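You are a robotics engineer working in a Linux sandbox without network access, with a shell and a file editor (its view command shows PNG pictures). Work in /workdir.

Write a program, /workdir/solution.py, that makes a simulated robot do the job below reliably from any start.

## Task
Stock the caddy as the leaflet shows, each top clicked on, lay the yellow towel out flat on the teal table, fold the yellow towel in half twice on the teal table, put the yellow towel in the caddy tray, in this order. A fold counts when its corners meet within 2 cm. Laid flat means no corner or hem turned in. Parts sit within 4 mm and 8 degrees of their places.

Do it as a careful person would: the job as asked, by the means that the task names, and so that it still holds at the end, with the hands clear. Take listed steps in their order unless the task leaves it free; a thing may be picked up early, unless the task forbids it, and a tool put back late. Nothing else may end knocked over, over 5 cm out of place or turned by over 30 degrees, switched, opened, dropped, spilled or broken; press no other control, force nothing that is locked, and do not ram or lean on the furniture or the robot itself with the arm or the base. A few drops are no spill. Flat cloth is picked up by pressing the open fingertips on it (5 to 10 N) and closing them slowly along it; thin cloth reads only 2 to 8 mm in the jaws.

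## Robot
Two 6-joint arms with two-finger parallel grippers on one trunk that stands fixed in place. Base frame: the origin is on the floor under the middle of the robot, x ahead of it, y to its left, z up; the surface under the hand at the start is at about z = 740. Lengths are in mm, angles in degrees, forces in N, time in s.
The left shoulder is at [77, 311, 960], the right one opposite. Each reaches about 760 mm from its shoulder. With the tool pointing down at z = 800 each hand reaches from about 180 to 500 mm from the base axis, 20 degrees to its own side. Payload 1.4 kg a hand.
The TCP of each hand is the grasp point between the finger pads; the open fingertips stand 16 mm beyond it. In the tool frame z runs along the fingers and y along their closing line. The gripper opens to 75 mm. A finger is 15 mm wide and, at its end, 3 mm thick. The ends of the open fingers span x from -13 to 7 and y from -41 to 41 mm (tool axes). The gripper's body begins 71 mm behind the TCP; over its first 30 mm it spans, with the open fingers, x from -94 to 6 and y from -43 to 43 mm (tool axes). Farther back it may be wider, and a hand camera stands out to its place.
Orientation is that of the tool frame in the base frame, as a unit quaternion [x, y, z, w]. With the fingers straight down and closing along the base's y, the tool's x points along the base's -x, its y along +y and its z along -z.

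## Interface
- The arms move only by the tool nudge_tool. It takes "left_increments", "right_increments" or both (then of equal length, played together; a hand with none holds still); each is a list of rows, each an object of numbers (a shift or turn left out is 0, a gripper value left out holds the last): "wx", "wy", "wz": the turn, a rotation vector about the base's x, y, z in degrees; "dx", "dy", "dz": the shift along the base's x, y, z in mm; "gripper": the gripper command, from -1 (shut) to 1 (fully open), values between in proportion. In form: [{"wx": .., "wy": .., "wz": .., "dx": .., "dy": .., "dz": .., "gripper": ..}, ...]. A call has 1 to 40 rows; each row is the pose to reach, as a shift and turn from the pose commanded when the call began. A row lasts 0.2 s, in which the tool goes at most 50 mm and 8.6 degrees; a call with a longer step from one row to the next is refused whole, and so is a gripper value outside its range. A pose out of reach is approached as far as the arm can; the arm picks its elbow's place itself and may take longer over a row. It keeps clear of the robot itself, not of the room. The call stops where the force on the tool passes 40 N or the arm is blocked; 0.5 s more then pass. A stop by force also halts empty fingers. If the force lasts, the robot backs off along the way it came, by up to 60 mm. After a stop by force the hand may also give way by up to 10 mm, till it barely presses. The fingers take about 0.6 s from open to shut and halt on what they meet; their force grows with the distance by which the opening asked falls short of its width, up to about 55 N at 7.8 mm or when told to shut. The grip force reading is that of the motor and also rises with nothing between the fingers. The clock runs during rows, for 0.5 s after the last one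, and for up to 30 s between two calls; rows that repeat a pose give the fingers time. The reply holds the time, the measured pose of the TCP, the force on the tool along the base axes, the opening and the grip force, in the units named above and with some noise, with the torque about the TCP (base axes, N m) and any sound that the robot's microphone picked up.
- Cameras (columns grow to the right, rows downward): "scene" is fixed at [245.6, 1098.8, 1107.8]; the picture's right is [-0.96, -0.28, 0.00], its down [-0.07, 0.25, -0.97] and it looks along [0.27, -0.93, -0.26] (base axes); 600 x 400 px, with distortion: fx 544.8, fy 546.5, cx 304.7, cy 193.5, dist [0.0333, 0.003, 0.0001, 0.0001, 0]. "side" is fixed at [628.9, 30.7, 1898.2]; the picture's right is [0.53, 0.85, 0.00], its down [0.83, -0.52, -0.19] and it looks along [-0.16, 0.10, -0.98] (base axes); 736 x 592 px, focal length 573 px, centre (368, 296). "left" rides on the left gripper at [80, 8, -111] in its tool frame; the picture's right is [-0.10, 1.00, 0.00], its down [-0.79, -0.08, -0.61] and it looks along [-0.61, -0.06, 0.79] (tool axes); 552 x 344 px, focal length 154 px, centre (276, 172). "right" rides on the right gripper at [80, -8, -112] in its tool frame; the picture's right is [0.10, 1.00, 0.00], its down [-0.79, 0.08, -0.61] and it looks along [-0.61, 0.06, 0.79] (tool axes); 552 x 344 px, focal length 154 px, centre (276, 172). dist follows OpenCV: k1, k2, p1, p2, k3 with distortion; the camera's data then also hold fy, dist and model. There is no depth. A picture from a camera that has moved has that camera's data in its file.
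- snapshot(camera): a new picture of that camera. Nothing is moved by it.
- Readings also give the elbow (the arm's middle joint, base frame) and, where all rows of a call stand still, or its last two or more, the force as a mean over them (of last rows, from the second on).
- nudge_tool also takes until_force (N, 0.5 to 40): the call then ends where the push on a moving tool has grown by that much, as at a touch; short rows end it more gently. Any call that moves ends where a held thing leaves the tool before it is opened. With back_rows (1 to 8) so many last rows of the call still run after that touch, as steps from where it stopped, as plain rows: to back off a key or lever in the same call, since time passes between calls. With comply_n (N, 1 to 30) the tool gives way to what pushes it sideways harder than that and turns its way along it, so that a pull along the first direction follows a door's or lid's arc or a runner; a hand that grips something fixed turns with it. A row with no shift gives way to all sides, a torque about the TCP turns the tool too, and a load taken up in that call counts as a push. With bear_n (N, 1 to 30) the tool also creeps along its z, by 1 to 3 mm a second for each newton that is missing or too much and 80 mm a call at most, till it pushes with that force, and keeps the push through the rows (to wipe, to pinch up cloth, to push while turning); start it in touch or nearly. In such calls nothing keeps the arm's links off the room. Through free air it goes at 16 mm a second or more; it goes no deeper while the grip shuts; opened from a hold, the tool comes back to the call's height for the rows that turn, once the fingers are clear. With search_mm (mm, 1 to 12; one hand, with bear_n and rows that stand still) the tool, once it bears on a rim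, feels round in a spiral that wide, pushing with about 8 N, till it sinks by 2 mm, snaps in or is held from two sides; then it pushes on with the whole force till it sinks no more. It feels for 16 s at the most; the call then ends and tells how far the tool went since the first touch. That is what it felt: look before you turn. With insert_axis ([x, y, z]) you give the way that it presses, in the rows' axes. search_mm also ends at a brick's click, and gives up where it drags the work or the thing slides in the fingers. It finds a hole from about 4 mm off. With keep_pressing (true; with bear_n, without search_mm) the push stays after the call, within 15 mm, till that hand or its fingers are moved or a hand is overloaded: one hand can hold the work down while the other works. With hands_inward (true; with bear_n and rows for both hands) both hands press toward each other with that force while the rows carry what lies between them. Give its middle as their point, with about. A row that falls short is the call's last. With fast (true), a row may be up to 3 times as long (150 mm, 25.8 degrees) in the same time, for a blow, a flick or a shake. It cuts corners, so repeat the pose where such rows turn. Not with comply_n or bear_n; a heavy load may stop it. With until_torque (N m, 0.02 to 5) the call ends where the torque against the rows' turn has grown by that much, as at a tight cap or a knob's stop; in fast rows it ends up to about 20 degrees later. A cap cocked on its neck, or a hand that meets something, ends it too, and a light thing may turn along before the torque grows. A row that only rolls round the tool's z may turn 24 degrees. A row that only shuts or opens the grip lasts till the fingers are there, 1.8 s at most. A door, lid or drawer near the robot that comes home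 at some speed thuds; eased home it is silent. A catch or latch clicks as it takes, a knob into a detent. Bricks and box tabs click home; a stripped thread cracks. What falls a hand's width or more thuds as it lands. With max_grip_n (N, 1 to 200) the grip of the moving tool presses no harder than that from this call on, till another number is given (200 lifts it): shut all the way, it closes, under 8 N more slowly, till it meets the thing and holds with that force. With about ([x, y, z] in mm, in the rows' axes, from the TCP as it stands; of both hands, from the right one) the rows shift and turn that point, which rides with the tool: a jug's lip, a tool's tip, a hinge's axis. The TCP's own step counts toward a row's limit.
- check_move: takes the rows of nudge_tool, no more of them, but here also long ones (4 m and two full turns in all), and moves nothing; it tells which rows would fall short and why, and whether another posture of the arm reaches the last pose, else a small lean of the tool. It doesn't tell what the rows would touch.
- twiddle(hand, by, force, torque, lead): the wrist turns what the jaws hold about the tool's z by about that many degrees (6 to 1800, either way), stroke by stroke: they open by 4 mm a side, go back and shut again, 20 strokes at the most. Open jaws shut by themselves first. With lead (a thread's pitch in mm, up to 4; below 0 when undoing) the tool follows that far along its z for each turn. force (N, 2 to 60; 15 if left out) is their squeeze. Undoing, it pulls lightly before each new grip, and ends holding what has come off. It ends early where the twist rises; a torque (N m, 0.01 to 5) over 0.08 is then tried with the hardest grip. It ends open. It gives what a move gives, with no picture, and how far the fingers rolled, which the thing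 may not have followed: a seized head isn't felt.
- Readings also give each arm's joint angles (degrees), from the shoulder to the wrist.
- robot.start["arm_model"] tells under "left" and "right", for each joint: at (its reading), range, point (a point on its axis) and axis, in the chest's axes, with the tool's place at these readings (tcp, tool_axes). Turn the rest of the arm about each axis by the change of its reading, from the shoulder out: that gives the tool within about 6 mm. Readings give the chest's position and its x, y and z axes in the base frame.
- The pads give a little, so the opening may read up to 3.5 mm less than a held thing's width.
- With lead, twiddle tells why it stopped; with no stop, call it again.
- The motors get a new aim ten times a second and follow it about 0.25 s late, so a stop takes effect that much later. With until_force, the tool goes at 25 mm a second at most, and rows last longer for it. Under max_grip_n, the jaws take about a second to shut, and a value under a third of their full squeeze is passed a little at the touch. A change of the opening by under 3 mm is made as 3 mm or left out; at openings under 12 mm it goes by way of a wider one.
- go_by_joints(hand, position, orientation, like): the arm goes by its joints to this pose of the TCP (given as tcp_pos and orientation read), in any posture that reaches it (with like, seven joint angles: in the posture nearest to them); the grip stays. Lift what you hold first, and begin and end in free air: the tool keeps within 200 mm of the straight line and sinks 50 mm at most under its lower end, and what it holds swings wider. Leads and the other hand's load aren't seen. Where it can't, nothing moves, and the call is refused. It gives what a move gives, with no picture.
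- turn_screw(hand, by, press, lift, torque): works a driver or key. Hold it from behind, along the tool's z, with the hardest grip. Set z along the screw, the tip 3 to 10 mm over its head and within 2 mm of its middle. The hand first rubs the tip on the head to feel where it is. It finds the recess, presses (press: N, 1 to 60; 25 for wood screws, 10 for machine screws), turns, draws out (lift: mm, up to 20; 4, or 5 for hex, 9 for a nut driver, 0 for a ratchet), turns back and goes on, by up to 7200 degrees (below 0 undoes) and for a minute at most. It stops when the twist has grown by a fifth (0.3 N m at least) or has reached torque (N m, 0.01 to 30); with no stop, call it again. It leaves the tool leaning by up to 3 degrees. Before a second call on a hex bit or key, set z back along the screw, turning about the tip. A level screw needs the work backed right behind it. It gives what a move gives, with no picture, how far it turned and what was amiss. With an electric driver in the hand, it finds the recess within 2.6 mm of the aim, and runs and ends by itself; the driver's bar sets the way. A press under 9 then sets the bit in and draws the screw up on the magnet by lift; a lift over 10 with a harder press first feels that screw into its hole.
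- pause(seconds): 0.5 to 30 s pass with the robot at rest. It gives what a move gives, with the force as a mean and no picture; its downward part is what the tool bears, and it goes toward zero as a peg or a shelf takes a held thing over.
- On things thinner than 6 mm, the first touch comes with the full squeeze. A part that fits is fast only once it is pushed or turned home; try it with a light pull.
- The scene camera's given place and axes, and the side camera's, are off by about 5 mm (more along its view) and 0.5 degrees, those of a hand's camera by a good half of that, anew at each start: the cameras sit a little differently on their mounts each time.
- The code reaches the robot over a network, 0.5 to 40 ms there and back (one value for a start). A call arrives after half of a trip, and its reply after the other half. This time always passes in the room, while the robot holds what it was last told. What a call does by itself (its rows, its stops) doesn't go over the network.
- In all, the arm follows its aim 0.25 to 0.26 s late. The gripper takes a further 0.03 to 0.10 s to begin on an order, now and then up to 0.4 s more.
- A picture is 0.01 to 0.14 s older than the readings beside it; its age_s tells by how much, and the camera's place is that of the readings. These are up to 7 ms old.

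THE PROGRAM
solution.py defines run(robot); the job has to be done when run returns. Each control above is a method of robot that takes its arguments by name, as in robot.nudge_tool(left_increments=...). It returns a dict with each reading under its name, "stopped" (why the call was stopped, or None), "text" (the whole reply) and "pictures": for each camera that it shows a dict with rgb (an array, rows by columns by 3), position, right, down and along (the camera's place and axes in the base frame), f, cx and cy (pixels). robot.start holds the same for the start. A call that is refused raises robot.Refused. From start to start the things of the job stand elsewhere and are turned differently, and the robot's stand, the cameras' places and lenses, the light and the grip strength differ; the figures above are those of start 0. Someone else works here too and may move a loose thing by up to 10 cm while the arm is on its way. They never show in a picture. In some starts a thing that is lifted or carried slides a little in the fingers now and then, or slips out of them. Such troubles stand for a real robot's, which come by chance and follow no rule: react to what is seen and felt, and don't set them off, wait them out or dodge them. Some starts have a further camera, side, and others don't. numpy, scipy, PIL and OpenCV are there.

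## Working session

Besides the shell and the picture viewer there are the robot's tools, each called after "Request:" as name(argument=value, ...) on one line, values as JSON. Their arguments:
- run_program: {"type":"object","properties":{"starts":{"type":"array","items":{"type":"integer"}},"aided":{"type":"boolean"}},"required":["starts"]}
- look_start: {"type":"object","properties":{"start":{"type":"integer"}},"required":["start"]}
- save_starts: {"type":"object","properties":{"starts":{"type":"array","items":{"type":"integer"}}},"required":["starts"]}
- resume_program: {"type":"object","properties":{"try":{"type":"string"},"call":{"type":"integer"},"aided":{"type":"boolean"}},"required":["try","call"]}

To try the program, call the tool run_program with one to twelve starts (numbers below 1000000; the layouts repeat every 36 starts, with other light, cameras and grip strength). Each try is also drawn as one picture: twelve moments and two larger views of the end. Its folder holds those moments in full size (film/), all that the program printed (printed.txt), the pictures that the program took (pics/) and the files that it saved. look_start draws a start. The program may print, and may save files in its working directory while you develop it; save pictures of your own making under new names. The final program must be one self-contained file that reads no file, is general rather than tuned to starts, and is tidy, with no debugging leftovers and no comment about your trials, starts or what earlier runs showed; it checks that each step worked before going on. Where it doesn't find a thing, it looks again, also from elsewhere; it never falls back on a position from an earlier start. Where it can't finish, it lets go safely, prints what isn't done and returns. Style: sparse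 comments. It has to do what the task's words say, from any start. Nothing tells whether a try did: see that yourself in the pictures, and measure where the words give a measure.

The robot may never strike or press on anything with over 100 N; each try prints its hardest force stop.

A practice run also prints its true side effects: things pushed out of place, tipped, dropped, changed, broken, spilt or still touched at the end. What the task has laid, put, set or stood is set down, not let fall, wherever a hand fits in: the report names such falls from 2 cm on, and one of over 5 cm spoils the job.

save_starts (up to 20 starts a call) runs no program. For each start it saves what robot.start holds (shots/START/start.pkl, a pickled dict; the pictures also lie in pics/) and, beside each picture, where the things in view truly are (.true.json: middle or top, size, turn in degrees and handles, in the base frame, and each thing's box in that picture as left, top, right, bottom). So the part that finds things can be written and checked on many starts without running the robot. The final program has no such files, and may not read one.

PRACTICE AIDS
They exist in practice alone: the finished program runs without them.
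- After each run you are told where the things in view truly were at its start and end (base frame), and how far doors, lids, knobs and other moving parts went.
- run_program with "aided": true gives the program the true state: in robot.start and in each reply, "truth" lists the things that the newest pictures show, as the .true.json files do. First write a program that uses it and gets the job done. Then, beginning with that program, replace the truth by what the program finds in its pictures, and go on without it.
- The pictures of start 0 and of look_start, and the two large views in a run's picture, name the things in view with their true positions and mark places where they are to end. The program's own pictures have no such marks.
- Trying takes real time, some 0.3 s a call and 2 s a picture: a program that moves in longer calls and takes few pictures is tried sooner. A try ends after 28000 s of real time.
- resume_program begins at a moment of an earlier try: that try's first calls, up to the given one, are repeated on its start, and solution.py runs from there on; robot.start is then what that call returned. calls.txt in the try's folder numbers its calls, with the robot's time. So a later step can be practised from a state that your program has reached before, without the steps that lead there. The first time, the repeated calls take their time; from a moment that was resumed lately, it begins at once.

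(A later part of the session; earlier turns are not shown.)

```bash
cd /workdir; wc -l src/*.py; cat src/a_base.py src/e_motion.py
```

```text
   191 src/a_base.py
   238 src/b_view.py
   278 src/c_scene.py
   224 src/d_parts.py
   204 src/e_motion.py
   180 src/f_look.py
   286 src/g_stock.py
   132 src/h_shape.py
   223 src/i_towel.py
   224 src/j_fold.py
    10 src/y_main.py
   129 src/z_dev.py
  2319 total
"""Stock the caddy, lay the towel flat, fold it twice and put it in the tray.

The hand cameras first calibrate both arms against the caddy and the table. All places are
in that calibrated frame (mm), with the table's top at z = TABLE.
"""
import copy
import itertools

import cv2
import numpy as np

TABLE = 740.0
TIP = 16.0
OPEN = 75.0
UP = np.array([0.0, 0.0, 1.0])
DOWN = np.diag([-1.0, 1.0, -1.0])
norm = np.linalg.norm


class Failure(Exception):
    pass


def turn(vector):
    return cv2.Rodrigues(np.asarray(vector, float))[0]


def turn_of(rotation):
    return cv2.Rodrigues(np.ascontiguousarray(rotation))[0].ravel()


def unit(vector):
    return vector / (norm(vector, axis=-1, keepdims=True) + 1e-12)


def cross(a, b):
    return a[..., 0] * b[..., 1] - a[..., 1] * b[..., 0]


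def heading(degrees):
    return np.array([np.cos(np.radians(degrees)), np.sin(np.radians(degrees))])


def bearing(vector):
    return float(np.degrees(np.arctan2(vector[1], vector[0])))


def wrap(degrees, period=360.0):
    return (degrees + period / 2) % period - period / 2


def at_height(xy, height):
    return np.array([xy[0], xy[1], TABLE + height])


def attitude(yaw, tilt=0.0, lean=0.0):
    """The tool with its back toward yaw, its fingers swung that way by tilt and leftward by lean."""
    yaw, tilt, lean = np.radians([yaw, tilt, lean])
    return turn([0, 0, yaw]) @ turn([0, -tilt, 0]) @ turn([lean, 0, 0]) @ DOWN


def rings(profile, count=40):
    angles = np.linspace(0, 2 * np.pi, count, endpoint=False)
    return np.vstack([np.c_[r * np.cos(angles), r * np.sin(angles), np.full(count, z)] for r, z in profile])


def line(a, b, count, margin=0.0):
    return np.asarray(a, float) + np.linspace(margin, 1 - margin, count)[:, None] * np.subtract(b, a)


def hand_points(opening):
    """Points on the fingers, the gripper's body, the wrist and the camera, in the tool frame."""
    points = []
    for z, front, thick in ((16, -8, 3), (7, -15, 5), (-4, -22, 7), (-14, -31, 10), (-24, -40, 14), (-39, -62, 20),
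                            (-50, -92, 25), (-66, -92, 25)):
        points += [(x, side * (opening / 2 + y), z) for x in np.linspace(front, 5, 2 + (5 - front) // 14)
                   for y in (0, thick) for side in (-1, 1)]
    points += [(x, y, z) for x in np.linspace(-94, 6, 7) for y in np.linspace(-45, 45, 6) for z in (-66, -90)]
    points += [(x, y, z) for x in (40, 72, 88, 104) for y in (-20, 0, 20) for z in (-102, -118, -134)]
    return np.vstack([points, rings([(32, -115), (32, -140), (32, -165)], 10) - [44, 0, 0],
                      rings([(50, -180), (50, -220)], 12) - [65, 0, 0]])


class Model:
    """An arm's kinematics, with the errors of its joint readings, its camera mount and its base."""

    JOINTS = [0, 1, 3, 4, 5, 6]
    # Joint offsets, mount shift, mount turn, base shift, base tilt, sag of four joints per N m.
    MEAN = np.r_[np.zeros(16), np.radians([-0.9, 0.04, 0.0, 0.35, 0.6])]
    SPREAD = np.r_[np.radians([0.5, 0.7, 0.7, 3, 3, 3]), 3.5, 3, 3.5, np.radians([0.35] * 3), 12, 4, 4,
                   np.radians([0.25, 0.4, 0.04, 0.04, 0.3, 0.4])]
    PLAY = np.radians([0.1, 0.05, 0.05, 0.07, 0.07, 0.07])
    MASSES = np.array([1.4, 1.0, 0.4, 0.4, 0.9])
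    STIFFNESS = np.array([78.0, 78.0, 78.0, 11.0, 10.0, 10.0])

    def __init__(self, start, side):
        told, chest = start["arm_model"][side], np.array(start["chest position"]).round()
        self.zero = np.radians(told["at"])[self.JOINTS]
        self.limits = np.radians(told["range"])[self.JOINTS] + np.radians([2, -2])
        self.points = np.array(told["point"])[self.JOINTS] + chest
        self.axes = unit(np.array(told["axis"])[self.JOINTS])
        self.tcp = np.array(told["tcp"]) + chest
        self.frame = turn(turn_of(np.array(told["tool_axes"]).T))
        self.base = self.points[0]
        picture = start["pictures"][side]
        p, R = self.chain(np.radians(start[side + "_joint angles"])[self.JOINTS])[:2]
        self.mount = (picture["position"] - p) @ R
        self.mount_axes = R.T @ turn(turn_of(np.column_stack([picture[k] for k in ("right", "down", "along")])))
        self.errors = self.MEAN.copy()
        self.fingers = None

    def chain(self, q):
        R, t, points, axes = np.eye(3), np.zeros(3), [], []
        for point, axis, angle in zip(self.points, self.axes, q - self.zero):
            points.append(R @ point + t)
            axes.append(R @ axis)
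            step = turn(axis * angle)
            t, R = t + R @ (point - step @ point), R @ step
        return R @ self.tcp + t, R @ self.frame, np.array(points), np.array(axes)

    def load(self, q):
        p, R, points, axes = self.chain(q)
        centres = np.vstack([(points[1:4] + points[2:5]) / 2, points[5], p + R @ [-35, 0, -100]])
        arms = [self.MASSES[j - 1:] @ (centres[j - 1:] - points[j]) for j in range(1, 5)]
        return 9.81e-3 * (np.cross(arms, -UP) * axes[1:5]).sum(1)

    def offsets(self, q):
        return self.errors[:6] + np.r_[0, self.errors[17:] * self.load(q), 0]

    def tool(self, q):
        p, R = self.chain(q + self.offsets(q))[:2]
        tilt = turn([*self.errors[15:17], 0])
        return self.base + self.errors[12:15] + tilt @ (p - self.base), tilt @ R

    def eye(self):
        """The camera's place and axes in the tool frame."""
        return self.mount + self.errors[6:9], turn(self.errors[9:12]) @ self.mount_axes

    def camera(self, q):
        """The camera's pose, and how its shift and turn follow from the errors."""
        (p, R), (shift, axes) = self.tool(q), self.eye()
        place = p + R @ shift
        read, frame, points, spins = self.chain(q + self.errors[:6])
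        joints = np.r_[np.cross(spins, read + frame @ shift - points).T, spins.T]
        slope = np.zeros((6, len(self.errors)))
        slope[:, :6], slope[:, 17:] = joints, joints[:, 1:5] * self.load(q)
        slope[:3, 6:9], slope[3:, 9:12], slope[:3, 12:15] = R, R, np.eye(3)
        slope[:, 15:17] = np.r_[np.cross(np.eye(3)[:2], place - self.base).T, np.eye(3)[:, :2]]
        return place, R @ axes, slope

    def joints(self, p, R):
        """The joint readings that bring the tool to this pose, and by how much they miss it."""
        tilt = turn([*self.errors[15:17], 0])
        p, R = self.base + tilt.T @ (p - self.base - self.errors[12:15]), tilt.T @ R
        radial = bearing(p - self.base)
        swing = np.degrees(np.arctan2(R[:2, 2] @ heading(radial), -R[2, 2]))
        way = self.axes[0, 2]
        q = np.radians([way * radial, 50, 90, 50 - swing, 90, way * wrap(radial + 90 - bearing(R[:, 1]))])
        low, high = self.limits.T + self.errors[:6]
        for _ in range(40):
            q = np.clip(q, low, high)
            got, frame, points, axes = self.chain(q)
            miss = np.r_[p - got, 200 * turn_of(R @ frame.T)]
            if norm(miss) < 0.05:
                break
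            J = np.r_[np.cross(axes, got - points).T, 200 * axes.T]
            step = np.linalg.solve(J.T @ J + 25 * np.eye(6), J.T @ miss)
            q = q + step * min(1, 0.4 / (np.abs(step).max() + 1e-9))
        return q - self.offsets(q - self.errors[:6]), norm(miss)

    def bend(self, p, R):
        """The elbow's angle at this pose, or 0 where it is out of reach. A stretched arm shakes and reads badly."""
        q, miss = self.joints(p, R)
        return np.degrees(q[2]) * (miss < 0.5)

    def reaches(self, p, R, bend=25.0):
        return self.bend(p, R) > bend

    def body(self, p, R):
        """Points on the hand and on the forearm at this pose."""
        elbow, wrist = self.chain(self.joints(p, R)[0])[2][2:4]
        around = rings([(45, 0), (30, 35), (30, -35)], 6)
        return np.vstack([p + hand_points(50) @ R.T, (line(elbow, wrist, 6)[:, None] + around).reshape(-1, 3)])

    def command(self, p, R, force=None):
        """The pose to ask for, so that the soft joints rest at (p, R) and push with that force."""
        q = self.joints(p, R)[0]
        if force is not None:
            got, _, points, axes = self.chain(q)
            q = q + 1e-3 * np.cross(axes, got - points) @ force / self.STIFFNESS
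        return self.chain(q)[:2]


def clearance(poses, opening, obstacles, held=None, table=True):
    points = hand_points(opening)
    if held:
        points = np.vstack([points, held.kind.clouds[0][::3] @ held.axes.T + held.origin])
    points = np.array([p + points @ R.T for p, R in poses])
    wrist = points[:, (hand_points(opening)[:, 2] < -30).nonzero()[0], 2].min() - TABLE
    return min([wrist] * table + [obstacle.gap(points).min() for obstacle in obstacles])


def apart(first, second):
    return norm(first[:, None] - second, axis=2).min()


def glide(start, end, count):
    """Even steps from one (place, attitude, opening) to another."""
    swing = turn_of(end[1] @ start[1].T)
    return [(start[0] + t * (end[0] - start[0]), turn(t * swing) @ start[1], start[2] + t * (end[2] - start[2]))
            for t in np.linspace(0, 1, count + 1)[1:]]


def rows_for(start, end, pace):
    return max(norm(end[0] - start[0]) / pace, np.degrees(norm(turn_of(end[1] @ start[1].T))) / 8, 1)


class Step:
    """A pose to go to, the opening to have there and the force to push with; pace is in mm a row."""

    def __init__(self, p, R, opening=None, force=None, pace=45.0, rows=1):
        self.p, self.R, self.opening = np.array(p, float), R, opening
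        self.force, self.pace, self.rows = force, pace, rows


class Arm:
    def __init__(self, rig, side):
        self.rig, self.side = rig, side
        self.sign = 1 if side == "left" else -1
        self.model = Model(rig.robot.start, side)
        self.aim = self.model.chain(self.q)[:2]
        self.asked, self.held = OPEN, None

    @property
    def q(self):
        """The joint readings, sharpened by the finer reading of the tool's place."""
        q = np.radians(self.rig.readings[self.side + "_joint angles"])[Model.JOINTS]
        got, _, points, axes = self.model.chain(q)
        J = np.cross(axes, got - points)
        return q + J @ np.linalg.solve(J.T @ J + 4e4 * np.eye(3), self.rig.readings[self.side + "_tcp_pos"] - got)

    @property
    def width(self):
        return self.rig.readings[self.side + "_grip_width"]

    @property
    def force(self):
        return np.array(self.rig.readings[self.side + "_contact_force"])

    def pose(self):
        return self.model.tool(self.q)

    def radial(self, xy):
        return bearing(np.asarray(xy)[:2] - self.model.base[:2])

    def trust_readings(self):
        """Counts the next move from where the hand is, so that it makes up for the joints' lag."""
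        self.aim = self.model.chain(self.q)[:2]

    def move(self, *steps, **options):
        return self.rig.move({self: steps}, **options)

    def arc(self, start, end, count=None):
        """Poses from one to another, swinging round the arm's base."""
        base, polar = self.model.base[:2], []
        for p, R in (start, end):
            angle = self.radial(p)
            polar.append((np.array([norm(p[:2] - base), angle, p[2]]), turn(-np.radians(angle) * UP) @ R))
        (a, first), (b, last) = polar
        rolls = [np.radians(wrap(bearing(R[:, 1]) - 90)) for R in (first, last)]
        first, last = turn(-rolls[0] * UP) @ first, turn(-rolls[1] * UP) @ last
        count = count or int(np.ceil(max(norm(end[0] - start[0]) / 85, abs(rolls[1] - rolls[0]) / 0.25, 1)))
        poses = []
        for t in np.linspace(0, 1, count + 1)[1:]:
            radius, angle, z = a + t * (b - a)
            yaw = np.radians(angle) + rolls[0] + t * (rolls[1] - rolls[0])
            poses.append((np.r_[base + radius * heading(angle), z],
                          turn(yaw * UP) @ turn(t * turn_of(last @ first.T)) @ first))
        return poses

    def within_reach(self, p, R, pull=0.0, bend=35.0):
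        inward = -np.r_[heading(self.radial(p)), 0]
        pull = min(pull, max(norm((p - self.model.base)[:2]) - 260, 0))
        for shift in (0, 15, 30, 50, 75, 100, 140, -20, -40):
            if self.model.reaches(p + (pull + shift) * inward, R, bend):
                return p + (pull + shift) * inward
        return None

    def swung(self, R, xy, degrees):
        """The attitude with its fingers swung away from the arm's base."""
        return turn(np.radians(degrees) * np.r_[heading(self.radial(xy) - 90), 0]) @ R

    def raised(self, p, R, height, pull):
        for frame in (self.swung(R, p, degrees) for degrees in (0, 15, 30)):
            place = self.within_reach(np.r_[p[:2], height], frame, pull)
            if place is not None:
                return place, frame
        return None

    def route(self, p, R, obstacles, opening=None):
        """Steps up, over and down to a pose, as low as the obstacles allow."""
        start, options = self.pose(), []
        width = self.width if self.held else max(self.width, opening or 0)
        for pull, rise in [(pull, rise) for pull in (0, 70, 140) for rise in (0, 20, 40, 65, 95, 130)]:
            height = max(start[0][2], p[2]) + rise
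            ends = [self.raised(*pose, height, pull) for pose in (start, (p, R))]
            if None in ends:
                continue
            poses = [ends[0], *self.arc(*ends), (p, R)]
            dense = [ends[0], *self.arc(*ends, 4 * len(poses)), *((at, R) for at in line(ends[1][0], p, 5)[1:3])]
            room = min(clearance(dense, width, obstacles, self.held), 14)
            options.append((room - 0.01 * len(options), poses))
            if room == 14:
                break
        room, poses = max(options, key=lambda option: option[0], default=(-1, None))
        note("route room", room, len(options)) if room < 13 else None  #dev
        if room < 0:
            raise Failure("no free way for the %s hand" % self.side)
        if norm(poses[0][0] - start[0]) < 1 and np.allclose(poses[0][1], start[1]):
            poses = poses[1:]
        if len(poses) > 1 and norm(poses[-2][0] - p) < 1 and np.allclose(poses[-2][1], R):
            poses = poses[:-1]
        pace = 35 if self.held else 45
        return [Step(*pose, None if k == 0 and len(poses) > 1 else opening, pace=pace) for k, pose in enumerate(poses)]

    def settle(self, p, R, within=1.0, tries=2):
        for _ in range(tries):
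            at, frame = self.pose()
            if norm(at - p) < within and norm(turn_of(R @ frame.T)) < 0.01:
                break
            self.trust_readings()
            self.move(Step(p, R))

    def snap(self):
        if self.q[2] < np.radians(50):
            self.rig.call("pause", seconds=1.5)
        picture = self.rig.call("snapshot", camera=self.side)["pictures"][self.side]
        return View(self.model, self.q, self.width, picture)


class Rig:
    def __init__(self, robot):
        self.robot, self.readings, self.heard = robot, dict(robot.start), ""
        self.left, self.right = self.arms = [Arm(self, "left"), Arm(self, "right")]

    def call(self, name, **arguments):
        reply = getattr(self.robot, name)(**arguments)
        self.readings.update(reply)
        self.heard += str(reply.get("heard", ""))
        return reply

    def move(self, plans, rest=1, **options):
        """Plays the arms' steps side by side. Returns why it stopped short, or None."""
        tracks = {arm: [(*arm.aim, arm.asked)] for arm in plans}
        for steps in zip(*plans.values()):
            legs = [(track[-1], (*arm.model.command(step.p, step.R, step.force),
                                 track[-1][2] if step.opening is None else step.opening))
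                    for (arm, track), step in zip(tracks.items(), steps)]
            count = np.ceil(max(max(rows_for(*leg, step.pace), step.rows) for step, leg in zip(steps, legs)))
            for track, leg in zip(tracks.values(), legs):
                track += glide(*leg, int(count))
        tracks = {arm: track[1:] + track[-1:] * rest for arm, track in tracks.items()}
        while any(tracks.values()):
            count = np.ceil(max(rows_for(arm.aim, track[0], 48) - 0.01 for arm, track in tracks.items()))
            tracks = {arm: glide((*arm.aim, arm.asked), track[0], int(count)) + track[1:] for arm, track in tracks.items()}
            chunks = {arm: track[:40] for arm, track in tracks.items()}
            tracks = {arm: track[40:] for arm, track in tracks.items()}
            rows = {arm.side + "_increments": [self.row(arm, *item) for item in chunk] for arm, chunk in chunks.items()}
            reply = self.call("nudge_tool", **rows, **options)
            stopped = reply["stopped"]
            for arm, chunk in chunks.items():
                arm.aim, arm.asked = chunk[-1][:2], chunk[-1][2]
                if arm.side + " hand out of reach" in reply["text"]:
                    note("short", [l for l in reply["text"].splitlines() if "out of reach" in l])  #dev
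                    arm.aim = arm.model.command(*arm.pose(), -arm.force if norm(arm.force) > 6 else None)
            if stopped:
                note("stopped:", stopped)  #dev
                for arm in plans:
                    arm.trust_readings()
                return stopped
        return None

    @staticmethod
    def row(arm, p, R, opening):
        values = [*(p - arm.aim[0]), *np.degrees(turn_of(R @ arm.aim[1].T)), np.clip(2 * opening / OPEN - 1, -1, 1)]
        return dict(zip(("dx", "dy", "dz", "wx", "wy", "wz", "gripper"), map(float, values)))

    def swing(self, goals, opening=None):
        """Takes hands that are clear of the table's things to their poses."""
        starts = {arm: arm.pose() for arm in goals}
        count = max(len(arm.arc(starts[arm], goal)) for arm, goal in goals.items())
        for arm in goals:
            arm.trust_readings()
        return self.move({arm: [Step(p, R, opening) for p, R in arm.arc(starts[arm], goal, count)]
                          for arm, goal in goals.items()})
```

```bash
cd /workdir; cat src/h_shape.py src/i_towel.py
```

```text
def sharpness(rays):
    """How finely a camera resolves the table at the ends of these rays; 1 from 300 mm straight above."""
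    return -300 * rays[..., 2] / (rays ** 2).sum(-1)


class Shape:
    """The towel's outline on the table, pieced together from several views."""

    SIDE = 332.0
    STEP = 2.0

    def __init__(self, views, grid, height=6.5):
        self.grid, points = grid, grid.points(height)
        total, weight, bare = 0.0, 1e-4, 0.0
        for view in views:
            warm = np.clip(0.5 + 2.5 * (np.exp(view.red) - np.exp(view.blue) - 0.1), 0, 1)
            known = cv2.dilate(np.maximum(view.teal, view.cloth()), disc(1))
            values, seen = view.read(np.dstack([warm * known, known, cv2.erode(view.teal, disc(2))]), points)
            under, sure = view.read(np.dstack([warm * known, known]), grid.points(1))
            trust = seen * sharpness(points - view.p) ** 4
            cloth = np.minimum(values[..., 0], 1 - sure * (under[..., 1] - under[..., 0]))
            total, weight = total + trust * cloth, weight + trust * values[..., 1]
            bare = np.maximum(bare, values[..., 2] * (trust > 0.01))
        self.known = weight > 0.01
        self.cover = blur(total / weight * (1 - bare) * self.known, 0.7)
        count, labels, stats, _ = cv2.connectedComponentsWithStats(np.uint8(self.cover > 0.5))
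        self.mask = np.zeros(labels.shape, np.uint8)
        self.area, self.outline = 0.0, np.zeros((0, 2))
        if count > 1:
            contours = cv2.findContours(np.uint8(labels == 1 + np.argmax(stats[1:, 4])), cv2.RETR_EXTERNAL,
                                        cv2.CHAIN_APPROX_NONE)[0]
            cv2.drawContours(self.mask, contours, 0, 1, -1)
            self.area = self.mask.sum() * grid.step ** 2
        if self.area > 1500:
            self.outline = self.trace(contours[0][:, 0, ::-1] * grid.step + grid.low)

    @property
    def centre(self):
        return self.grid.xy[self.mask > 0].mean(0).astype(float)

    def hidden(self):
        """The points of the outline beyond which nothing was seen."""
        sure = cv2.erode(np.float32(self.known), disc(3), borderValue=0)
        return self.outline[sample(sure, self.grid.cells(self.outline) + 0.5) < 0.5]

    def agrees(self, view, xy):
        """Whether a new view shows the towel round that place as it was."""
        points = self.grid.points(3)[norm(self.grid.xy - xy, axis=2) < 110]
        inside = sample(blur(self.mask, 3), self.grid.cells(points[:, :2]) + 0.5)
        (teal, seen), cloth = view.read(view.teal, points), view.read(view.cloth(), points)[0]
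        shares = [(seen * part * wrong).sum() / ((seen * part).sum() + 50)
                  for part, wrong in ((inside > 0.95, teal), (inside < 0.05, cloth))]
        note("agrees", np.array(shares) * 100)  #dev
        return shares[0] < 0.1 and shares[1] < 0.3

    def trace(self, cells):
        """The outline, anticlockwise and evenly spaced."""
        if cv2.contourArea(np.float32(cells), True) < 0:
            cells = cells[::-1]
        smooth = sum(np.roll(cells, k, 0) for k in range(-2, 3)) / 5
        along = unit(np.roll(smooth, -1, 0) - np.roll(smooth, 1, 0))
        outward = np.c_[along[:, 1], -along[:, 0]]
        offsets = np.arange(-4, 5.1, 0.5)
        cover = sample(self.cover, self.grid.cells(smooth[:, None] + offsets[:, None] * outward[:, None]) + 0.5)
        points = smooth + (offsets[0] - 0.25 + 0.5 * (cover > 0.5).sum(1))[:, None] * outward
        points = np.r_[points, points[:1]]
        length = np.r_[0, np.cumsum(norm(np.diff(points, axis=0), axis=1))]
        stations = np.arange(0, length[-1], self.STEP)
        return np.c_[np.interp(stations, length, points[:, 0]), np.interp(stations, length, points[:, 1])]

    def run(self, index, way, longest=340.0):
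        """The line along which the outline leaves a corner, and how far it keeps to a line."""
        points = self.outline[(index + way * np.arange(3, int(longest / self.STEP))) % len(self.outline)]
        centre = points[:14].mean(0)
        along = np.linalg.svd(points[:14] - centre)[2][0]
        along *= np.sign(along @ (points[13] - points[0]))
        count = 14
        while count < len(points):
            chord = unit(points[count] - points[0])
            if np.abs((points[:count] - points[0]) @ [chord[1], -chord[0]]).max() > 2.5 + 0.05 * count:
                break
            count += 1
        return centre, along, self.STEP * (count + 2)

    def corners(self, widest=140.0):
        """The outline's convex corners, anticlockwise."""
        points, found = self.outline, []
        ahead, behind = (unit(np.roll(points, k, 0) - points) for k in (-10, 10))
        angles = np.degrees(np.arctan2(cross(ahead, behind), (ahead * behind).sum(1))) % 360
        least = np.min([np.roll(angles, k) for k in range(-10, 11)], axis=0)
        for index in np.nonzero((angles <= least) & (angles < widest))[0]:
            (a, onward, first), (b, back, second) = self.run(index, 1), self.run(index, -1)
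            meet = a + onward * cross(b - a, back) / max(cross(onward, back), 0.1)
            found.append(Corner(meet if norm(meet - points[index]) < 7 else points[index], (onward, back),
                                (first, second), norm(meet - points[index]), index))
        return found

    def quad(self):
        """The four corners that span most of the outline."""
        quads = itertools.combinations(self.corners(), 4)
        return max(quads, key=lambda quad: cv2.contourArea(np.float32([c.xy for c in quad])), default=None)

    def measure(self):
        """The quad, its sides' lengths and how far the outline strays from it."""
        quad = self.quad()
        if quad is None:
            return None, np.zeros(4), np.inf
        points = np.array([corner.xy for corner in quad])
        polygon = np.float32(points)
        stray = max(abs(cv2.pointPolygonTest(polygon, tuple(point), True)) for point in self.outline)
        return quad, norm(np.roll(points, -1, 0) - points, axis=1), stray


class Corner:
    """A corner of the outline, with its two edges, how far they run straight and how much it is rounded off."""

    def __init__(self, xy, edges, lengths=(0, 0), blunt=0.0, index=0):
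        self.xy, self.edges, self.lengths, self.blunt, self.index = xy, edges, lengths, blunt, index
        self.inward = unit(edges[0] + edges[1])
        self.angle = np.degrees(np.arccos(np.clip(edges[0] @ edges[1], -1, 1)))

    @property
    def bite(self):
        """How deep to pinch it: a clean corner needs little, and then comes out of the jaws without creases."""
        return 25.0 if self.likeness > 0.6 and min(self.lengths) > 70 else 36.0

    @property
    def likeness(self):
        """How much it looks like one of the towel's own corners, from 0 to 1."""
        return np.exp(-((self.angle - 88) / 28) ** 2) * (0.6 + 0.4 * min(*self.lengths, 150) / 150)


def tip_of(R):
    """The way from the TCP to the lowest part of the fingertips."""
    x = np.clip(-1.5 - 40 * R[2, 0], -8, 5)
    return np.r_[(R @ [x, 0, TIP])[:2], min((R @ [edge, 0, TIP])[2] for edge in (-8, 5))]


def tip_pose(xy, height, R):
    return at_height(xy, height) - tip_of(R), R


def toward(R, way):
    """The jaws' closing line on the table, in the sense of that way, and shortened where it runs across it."""
    closing = unit(R[:2, 1])
    return closing * np.clip(2 * closing @ way, -1, 1)


class Grip:
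    """A pinch at the cloth's rim: the outer finger sweeps the rim against the inner one, which stays at the anchor."""

    def __init__(self, corner, yaw, tilt, bite):
        self.corner, self.yaw, self.tilt, self.R = corner, yaw, tilt, attitude(yaw, tilt)
        self.aligned = abs(heading(yaw + 90) @ corner.inward)
        self.bite = bite if self.aligned > 0.85 else max(bite, 34.0)
        self.opening = self.bite + 7
        self.xy = corner.xy + (self.bite - self.opening / 2) * corner.inward
        self.anchor = self.xy + self.opening / 2 * toward(self.R, corner.inward)

    def at(self, corner):
        return Grip(corner, self.yaw, self.tilt, self.bite)


class Handler:
    """Looks at the towel, pinches it, carries it and lets it go."""

    PRESS = 6.5

    def __init__(self, cell):
        self.cell, self.scene, self.rig = cell, cell.scene, cell.rig
        self.left, self.right = cell.arms
        self.shape, self.views = None, []
        self.last = self.scene.towel.corners.mean(0) if self.scene.towel else self.scene.caddy.xy - [0, 500]

    def outlook(self, arm, points, known, sides, other):
        """The free pose from which the camera shows most of what isn't known of the points, and what it adds."""
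        (shift, axes), options = arm.model.eye(), []
        for dx, dy, height in itertools.product((-240, -170, -100, -30), sides, (200, 270)):
            spot = np.maximum(points[:, :2].mean(0) + [dx, dy * arm.sign], [215, -700])
            for turned, tilt in itertools.product(range(-90, 91, 30), (-18, 0, 18, 36)):
                p, R = at_height(spot, height), attitude(arm.radial(spot) + turned, tilt)
                rays = points - p - R @ shift
                u, v, depth = (rays @ R @ axes).T
                sight = (abs(u) < 1.65 * depth) & (abs(v) < depth) & ((abs(u) > 0.75 * depth) | (v < -0.22 * depth))
                gain = sight * ~Trunk.hides(p + R @ shift, rays) * sharpness(rays) ** 2
                options.append((np.exp(-4 * (known + gain)).mean() + abs(turned) / 3000, p, R, gain))
        for _, p, R, gain in sorted(options, key=lambda option: option[0])[:200]:
            if (arm.model.reaches(p, R, 50) and clearance([(p, R)], OPEN, self.scene.obstacles()) > 25
                    and all(apart(arm.model.body(p, R), body) > 50 for body in other)):
                return (p, R), gain
        return None, 0.0

    def views_of(self, xy, sides=(130, 220)):
        """New views of these places on the table, by both hands where they can."""
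        points, goals, known = np.c_[xy, np.full(len(xy), TABLE)], {}, 0.0
        first = self.cell.nearest_arm(xy.mean(0))
        for arm in (first, self.cell.other(first)):
            goal, gain = self.outlook(arm, points, known, sides, [hand.model.body(*goals[hand]) for hand in goals])
            known = known + gain
            if goal:
                goals[arm] = goal
            else:
                self.cell.park(arm)
        if goals:
            self.cell.go_together(goals)
        return [self.snap(arm) for arm in goals]

    def snap(self, arm):
        view = arm.snap()
        self.scene.register(view)
        return view

    def look(self, reach=200):
        """Finds the towel's whole outline."""
        home = self.scene.caddy.xy - [0, 380]
        for xy in (self.last, home, home - [0, 300], home + [150, -150], self.scene.caddy.xy, self.last):
            grid = Grid(xy - 400, xy + 400, 2)
            self.views = self.views_of(xy + Grid((-reach, -reach), (reach + 1, reach + 1), reach / 4).xy.reshape(-1, 2))
            for more in range(3, -1, -1):
                shape = Shape(self.views, grid)
                if shape.area < 6000:
                    break
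                self.shape, self.last, self.scene.towel = shape, shape.centre, Heap(shape.outline)
                hidden = shape.hidden()
                hidden = hidden[hidden[:, 0] > self.cell.near_edge() + 8]
                if len(hidden) < 8 or not more:
                    show(self, "shape")  #dev
                    return shape
                beyond = hidden[::3] + 50 * unit(hidden[::3] - shape.centre)
                self.views += self.views_of(np.r_[hidden[::3], beyond], (-100, 0, 130, 220))
        raise Failure("the towel is not to be found")

    def grips(self, arm, corner, bite, least=0.0, wanted=None):
        """Ways to pinch a corner, as (cost, grip), the cheapest first."""
        radial, found = arm.radial(corner.xy), []
        obstacles = self.scene.obstacles(self.scene.towel)
        if corner.xy[0] < self.cell.near_edge() + 6:
            return []
        for yaw in bearing(corner.inward) + np.arange(0, 360, 15):
            turned, options = wrap(yaw - radial), []
            for tilt in (0, 10, 18, 25, 31, 37, 43) if abs(turned) < 100 else ():
                grip = Grip(corner, radial + turned, tilt, bite)
                bend = arm.model.bend(*tip_pose(grip.xy, 0, grip.R)) if grip.aligned >= least else 0
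                options += [(0.4 * tilt + 0.8 * max(52 - bend, 0), grip)] * int(bend > 24)
                if bend > 52:
                    break
            if options:
                cost, grip = min(options, key=lambda option: option[0])
                pose = tip_pose(grip.xy, 0, grip.R)
                room = clearance([pose], grip.opening, obstacles)
                pushed = clearance([arm.model.command(*pose, -self.PRESS * UP)], grip.opening, [Trunk], table=False)
                twist = 0 if wanted is None else max(abs(wrap(yaw - wanted)) - 55, 0) / 4
                if room > 5 and pushed > 12:
                    found.append((cost + abs(turned) / 25 + 25 * max(0.93 - grip.aligned, 0) + twist
                                  + 0.3 * max(25 - room, 0), grip))
        return sorted(found, key=lambda item: item[0])

    def pair(self, corners, wanted):
        """The best grips of both hands on two corners, and their cost."""
        options = [[(cost, grip, arm.model.body(*tip_pose(grip.anchor, 0, grip.R))) for cost, grip in
                    self.grips(arm, corner, corner.bite, 0.8 * (corner.angle > 125), wanted)]
                   for arm, corner in zip(self.cell.arms, corners)]
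        for left, right in sorted(itertools.product(*options), key=lambda two: two[0][0] + two[1][0]):
            if apart(left[2], right[2]) > 45:
                return left[0] + right[0], {self.left: left[1], self.right: right[1]}
        return np.inf, None

    def take(self, grips, refine=None):
        """Pinches the cloth. Returns the grips as they were made, or None with the hands empty."""
        goals = {arm: arm.raised(*tip_pose(grip.xy, 0, grip.R), TABLE + 100, 0) for arm, grip in grips.items()}
        if None in goals.values() or self.cell.go_together(goals):
            return None
        views = [self.snap(arm) for arm in grips]
        if not all(self.shape.agrees(view, grip.xy) for view, grip in zip(views, grips.values())):
            return None
        shape = Shape(self.views + views, self.shape.grid)
        corners = refine(shape) if refine else shape.corners(165)
        for arm, grip in grips.items():
            nearest = min(corners, key=lambda corner: norm(corner.xy - grip.corner.xy), default=grip.corner)
            note("take", arm.side, "yaw", int(grip.yaw), "tilt", grip.tilt, "al", grip.aligned, "bite", grip.bite, grip.corner.xy, "moved", nearest.xy - grip.corner.xy, "angle", int(nearest.angle), true_corner(self, nearest.xy))  #dev
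            grips[arm] = grip.at(nearest) if norm(nearest.xy - grip.corner.xy) < 25 else grip
            arm.trust_readings()
        self.rig.move({arm: [Step(*goals[arm], grip.opening), Step(*tip_pose(grip.xy, 14, grip.R), pace=14)]
                       for arm, grip in grips.items()})
        push = -self.PRESS * UP
        for arm in grips:
            arm.trust_readings()
        self.rig.move({arm: [Step(*tip_pose(grip.xy, 0, grip.R), pace=4),
                             Step(*tip_pose(grip.xy, 0, grip.R), force=push, rows=3),
                             Step(*tip_pose(grip.xy, 0, grip.R), force=push, rows=2),
                             Step(*tip_pose(grip.anchor, 0, grip.R), 13.0, 1.1 * push, rows=8),
                             Step(*tip_pose(grip.anchor, 0, grip.R), 0.0, 1.1 * push)]
                       for arm, grip in grips.items()}, rest=2)
        note("shut", [(arm.width, arm.pose()[0] - tip_pose(grip.anchor, 0, grip.R)[0], arm.force[2]) for arm, grip in grips.items()])  #dev
        self.rig.move({arm: [Step(*tip_pose(grip.anchor, 0, grip.R), rows=2),
                             Step(*tip_pose(grip.anchor, 14, grip.R), pace=7)] for arm, grip in grips.items()})
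        held(self, grips, "taken")  #dev
        if self.holds(grips):
            return grips
        self.let_go({arm: -grip.corner.inward for arm, grip in grips.items()})
        return None

    @staticmethod
    def holds(arms):
        return all(arm.width > 0.8 for arm in arms)

    def posture(self, arm, xy, height, yaw):
        """The most upright pose that has the fingertips there without stretching the arm."""
        radial, options = arm.radial(xy), []
        upright = attitude(radial + np.clip(wrap(yaw - radial), -104, 104))
        for swing in range(0, int(min(47 + height / 6, 76)), 3):
            pose = tip_pose(xy, height, arm.swung(upright, xy, swing))
            options.append((min(arm.model.bend(*pose), 48), swing, pose))
            if options[-1][0] == 48:
                break
        note("UNREACHED", arm.side, xy, height) if max(option[0] for option in options) < 20 else None  #dev
        return max(options, key=lambda option: option[:2])[2]

    def carry(self, paths, pace=22.0, rest=1):
        """Takes the fingertips through (xy, height, yaw) places; tells whether the cloth is still held."""
        stopped = self.rig.move({arm: [Step(*self.posture(arm, *place), pace=pace) for place in path]
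                                 for arm, path in paths.items()}, rest)
        return self.holds(paths) and not stopped

    def tip(self, arm):
        p, R = arm.pose()
        return p + tip_of(R)

    def let_go(self, ways, stroke=0.0, opening=32.0):
        """Opens with the inner finger at rest; that finger then strokes the rim flat, the way the rim points."""
        plans = {}
        for arm, way in ways.items():
            p, R = arm.pose()
            arm.trust_readings()
            opened = p + np.r_[(opening - arm.width) / 2 * toward(R, way), 1 + opening / 2 * abs(R[2, 1])]
            end = opened + np.r_[stroke * way, 0]
            plans[arm] = [Step(opened, R, opening), Step(opened, R), Step(end, R, pace=6), Step(end + 22 * UP, R, pace=8),
                          Step(*(arm.raised(end, R, end[2] + 70, 0) or (end + 40 * UP, R)), pace=20)]
        self.rig.move(plans, rest=0)

    def abandon(self, arms):
        """Lowers what is still held onto the table, and lets go."""
        note("ABANDON", [(arm.side, arm.width) for arm in arms])  #dev
        for arm in [arm for arm in arms if self.holds([arm])]:
            tip, yaw = self.tip(arm), bearing(arm.pose()[1][:, 1]) - 90
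            xy = np.array([max(tip[0], self.cell.near_edge() + 150), min(tip[1], self.scene.caddy.xy[1] - 280)])
            self.cell.park(self.cell.other(arm)) if not self.holds([self.cell.other(arm)]) else None
            self.carry({arm: [(xy, max(tip[2] - TABLE, 30), yaw), (xy + [60, 0], 25, yaw)]})
            self.let_go({arm: heading(0)})
            self.last = xy
        shut = {arm: heading(0) for arm in arms if arm.asked < 20}
        if shut:
            self.let_go(shut)
```

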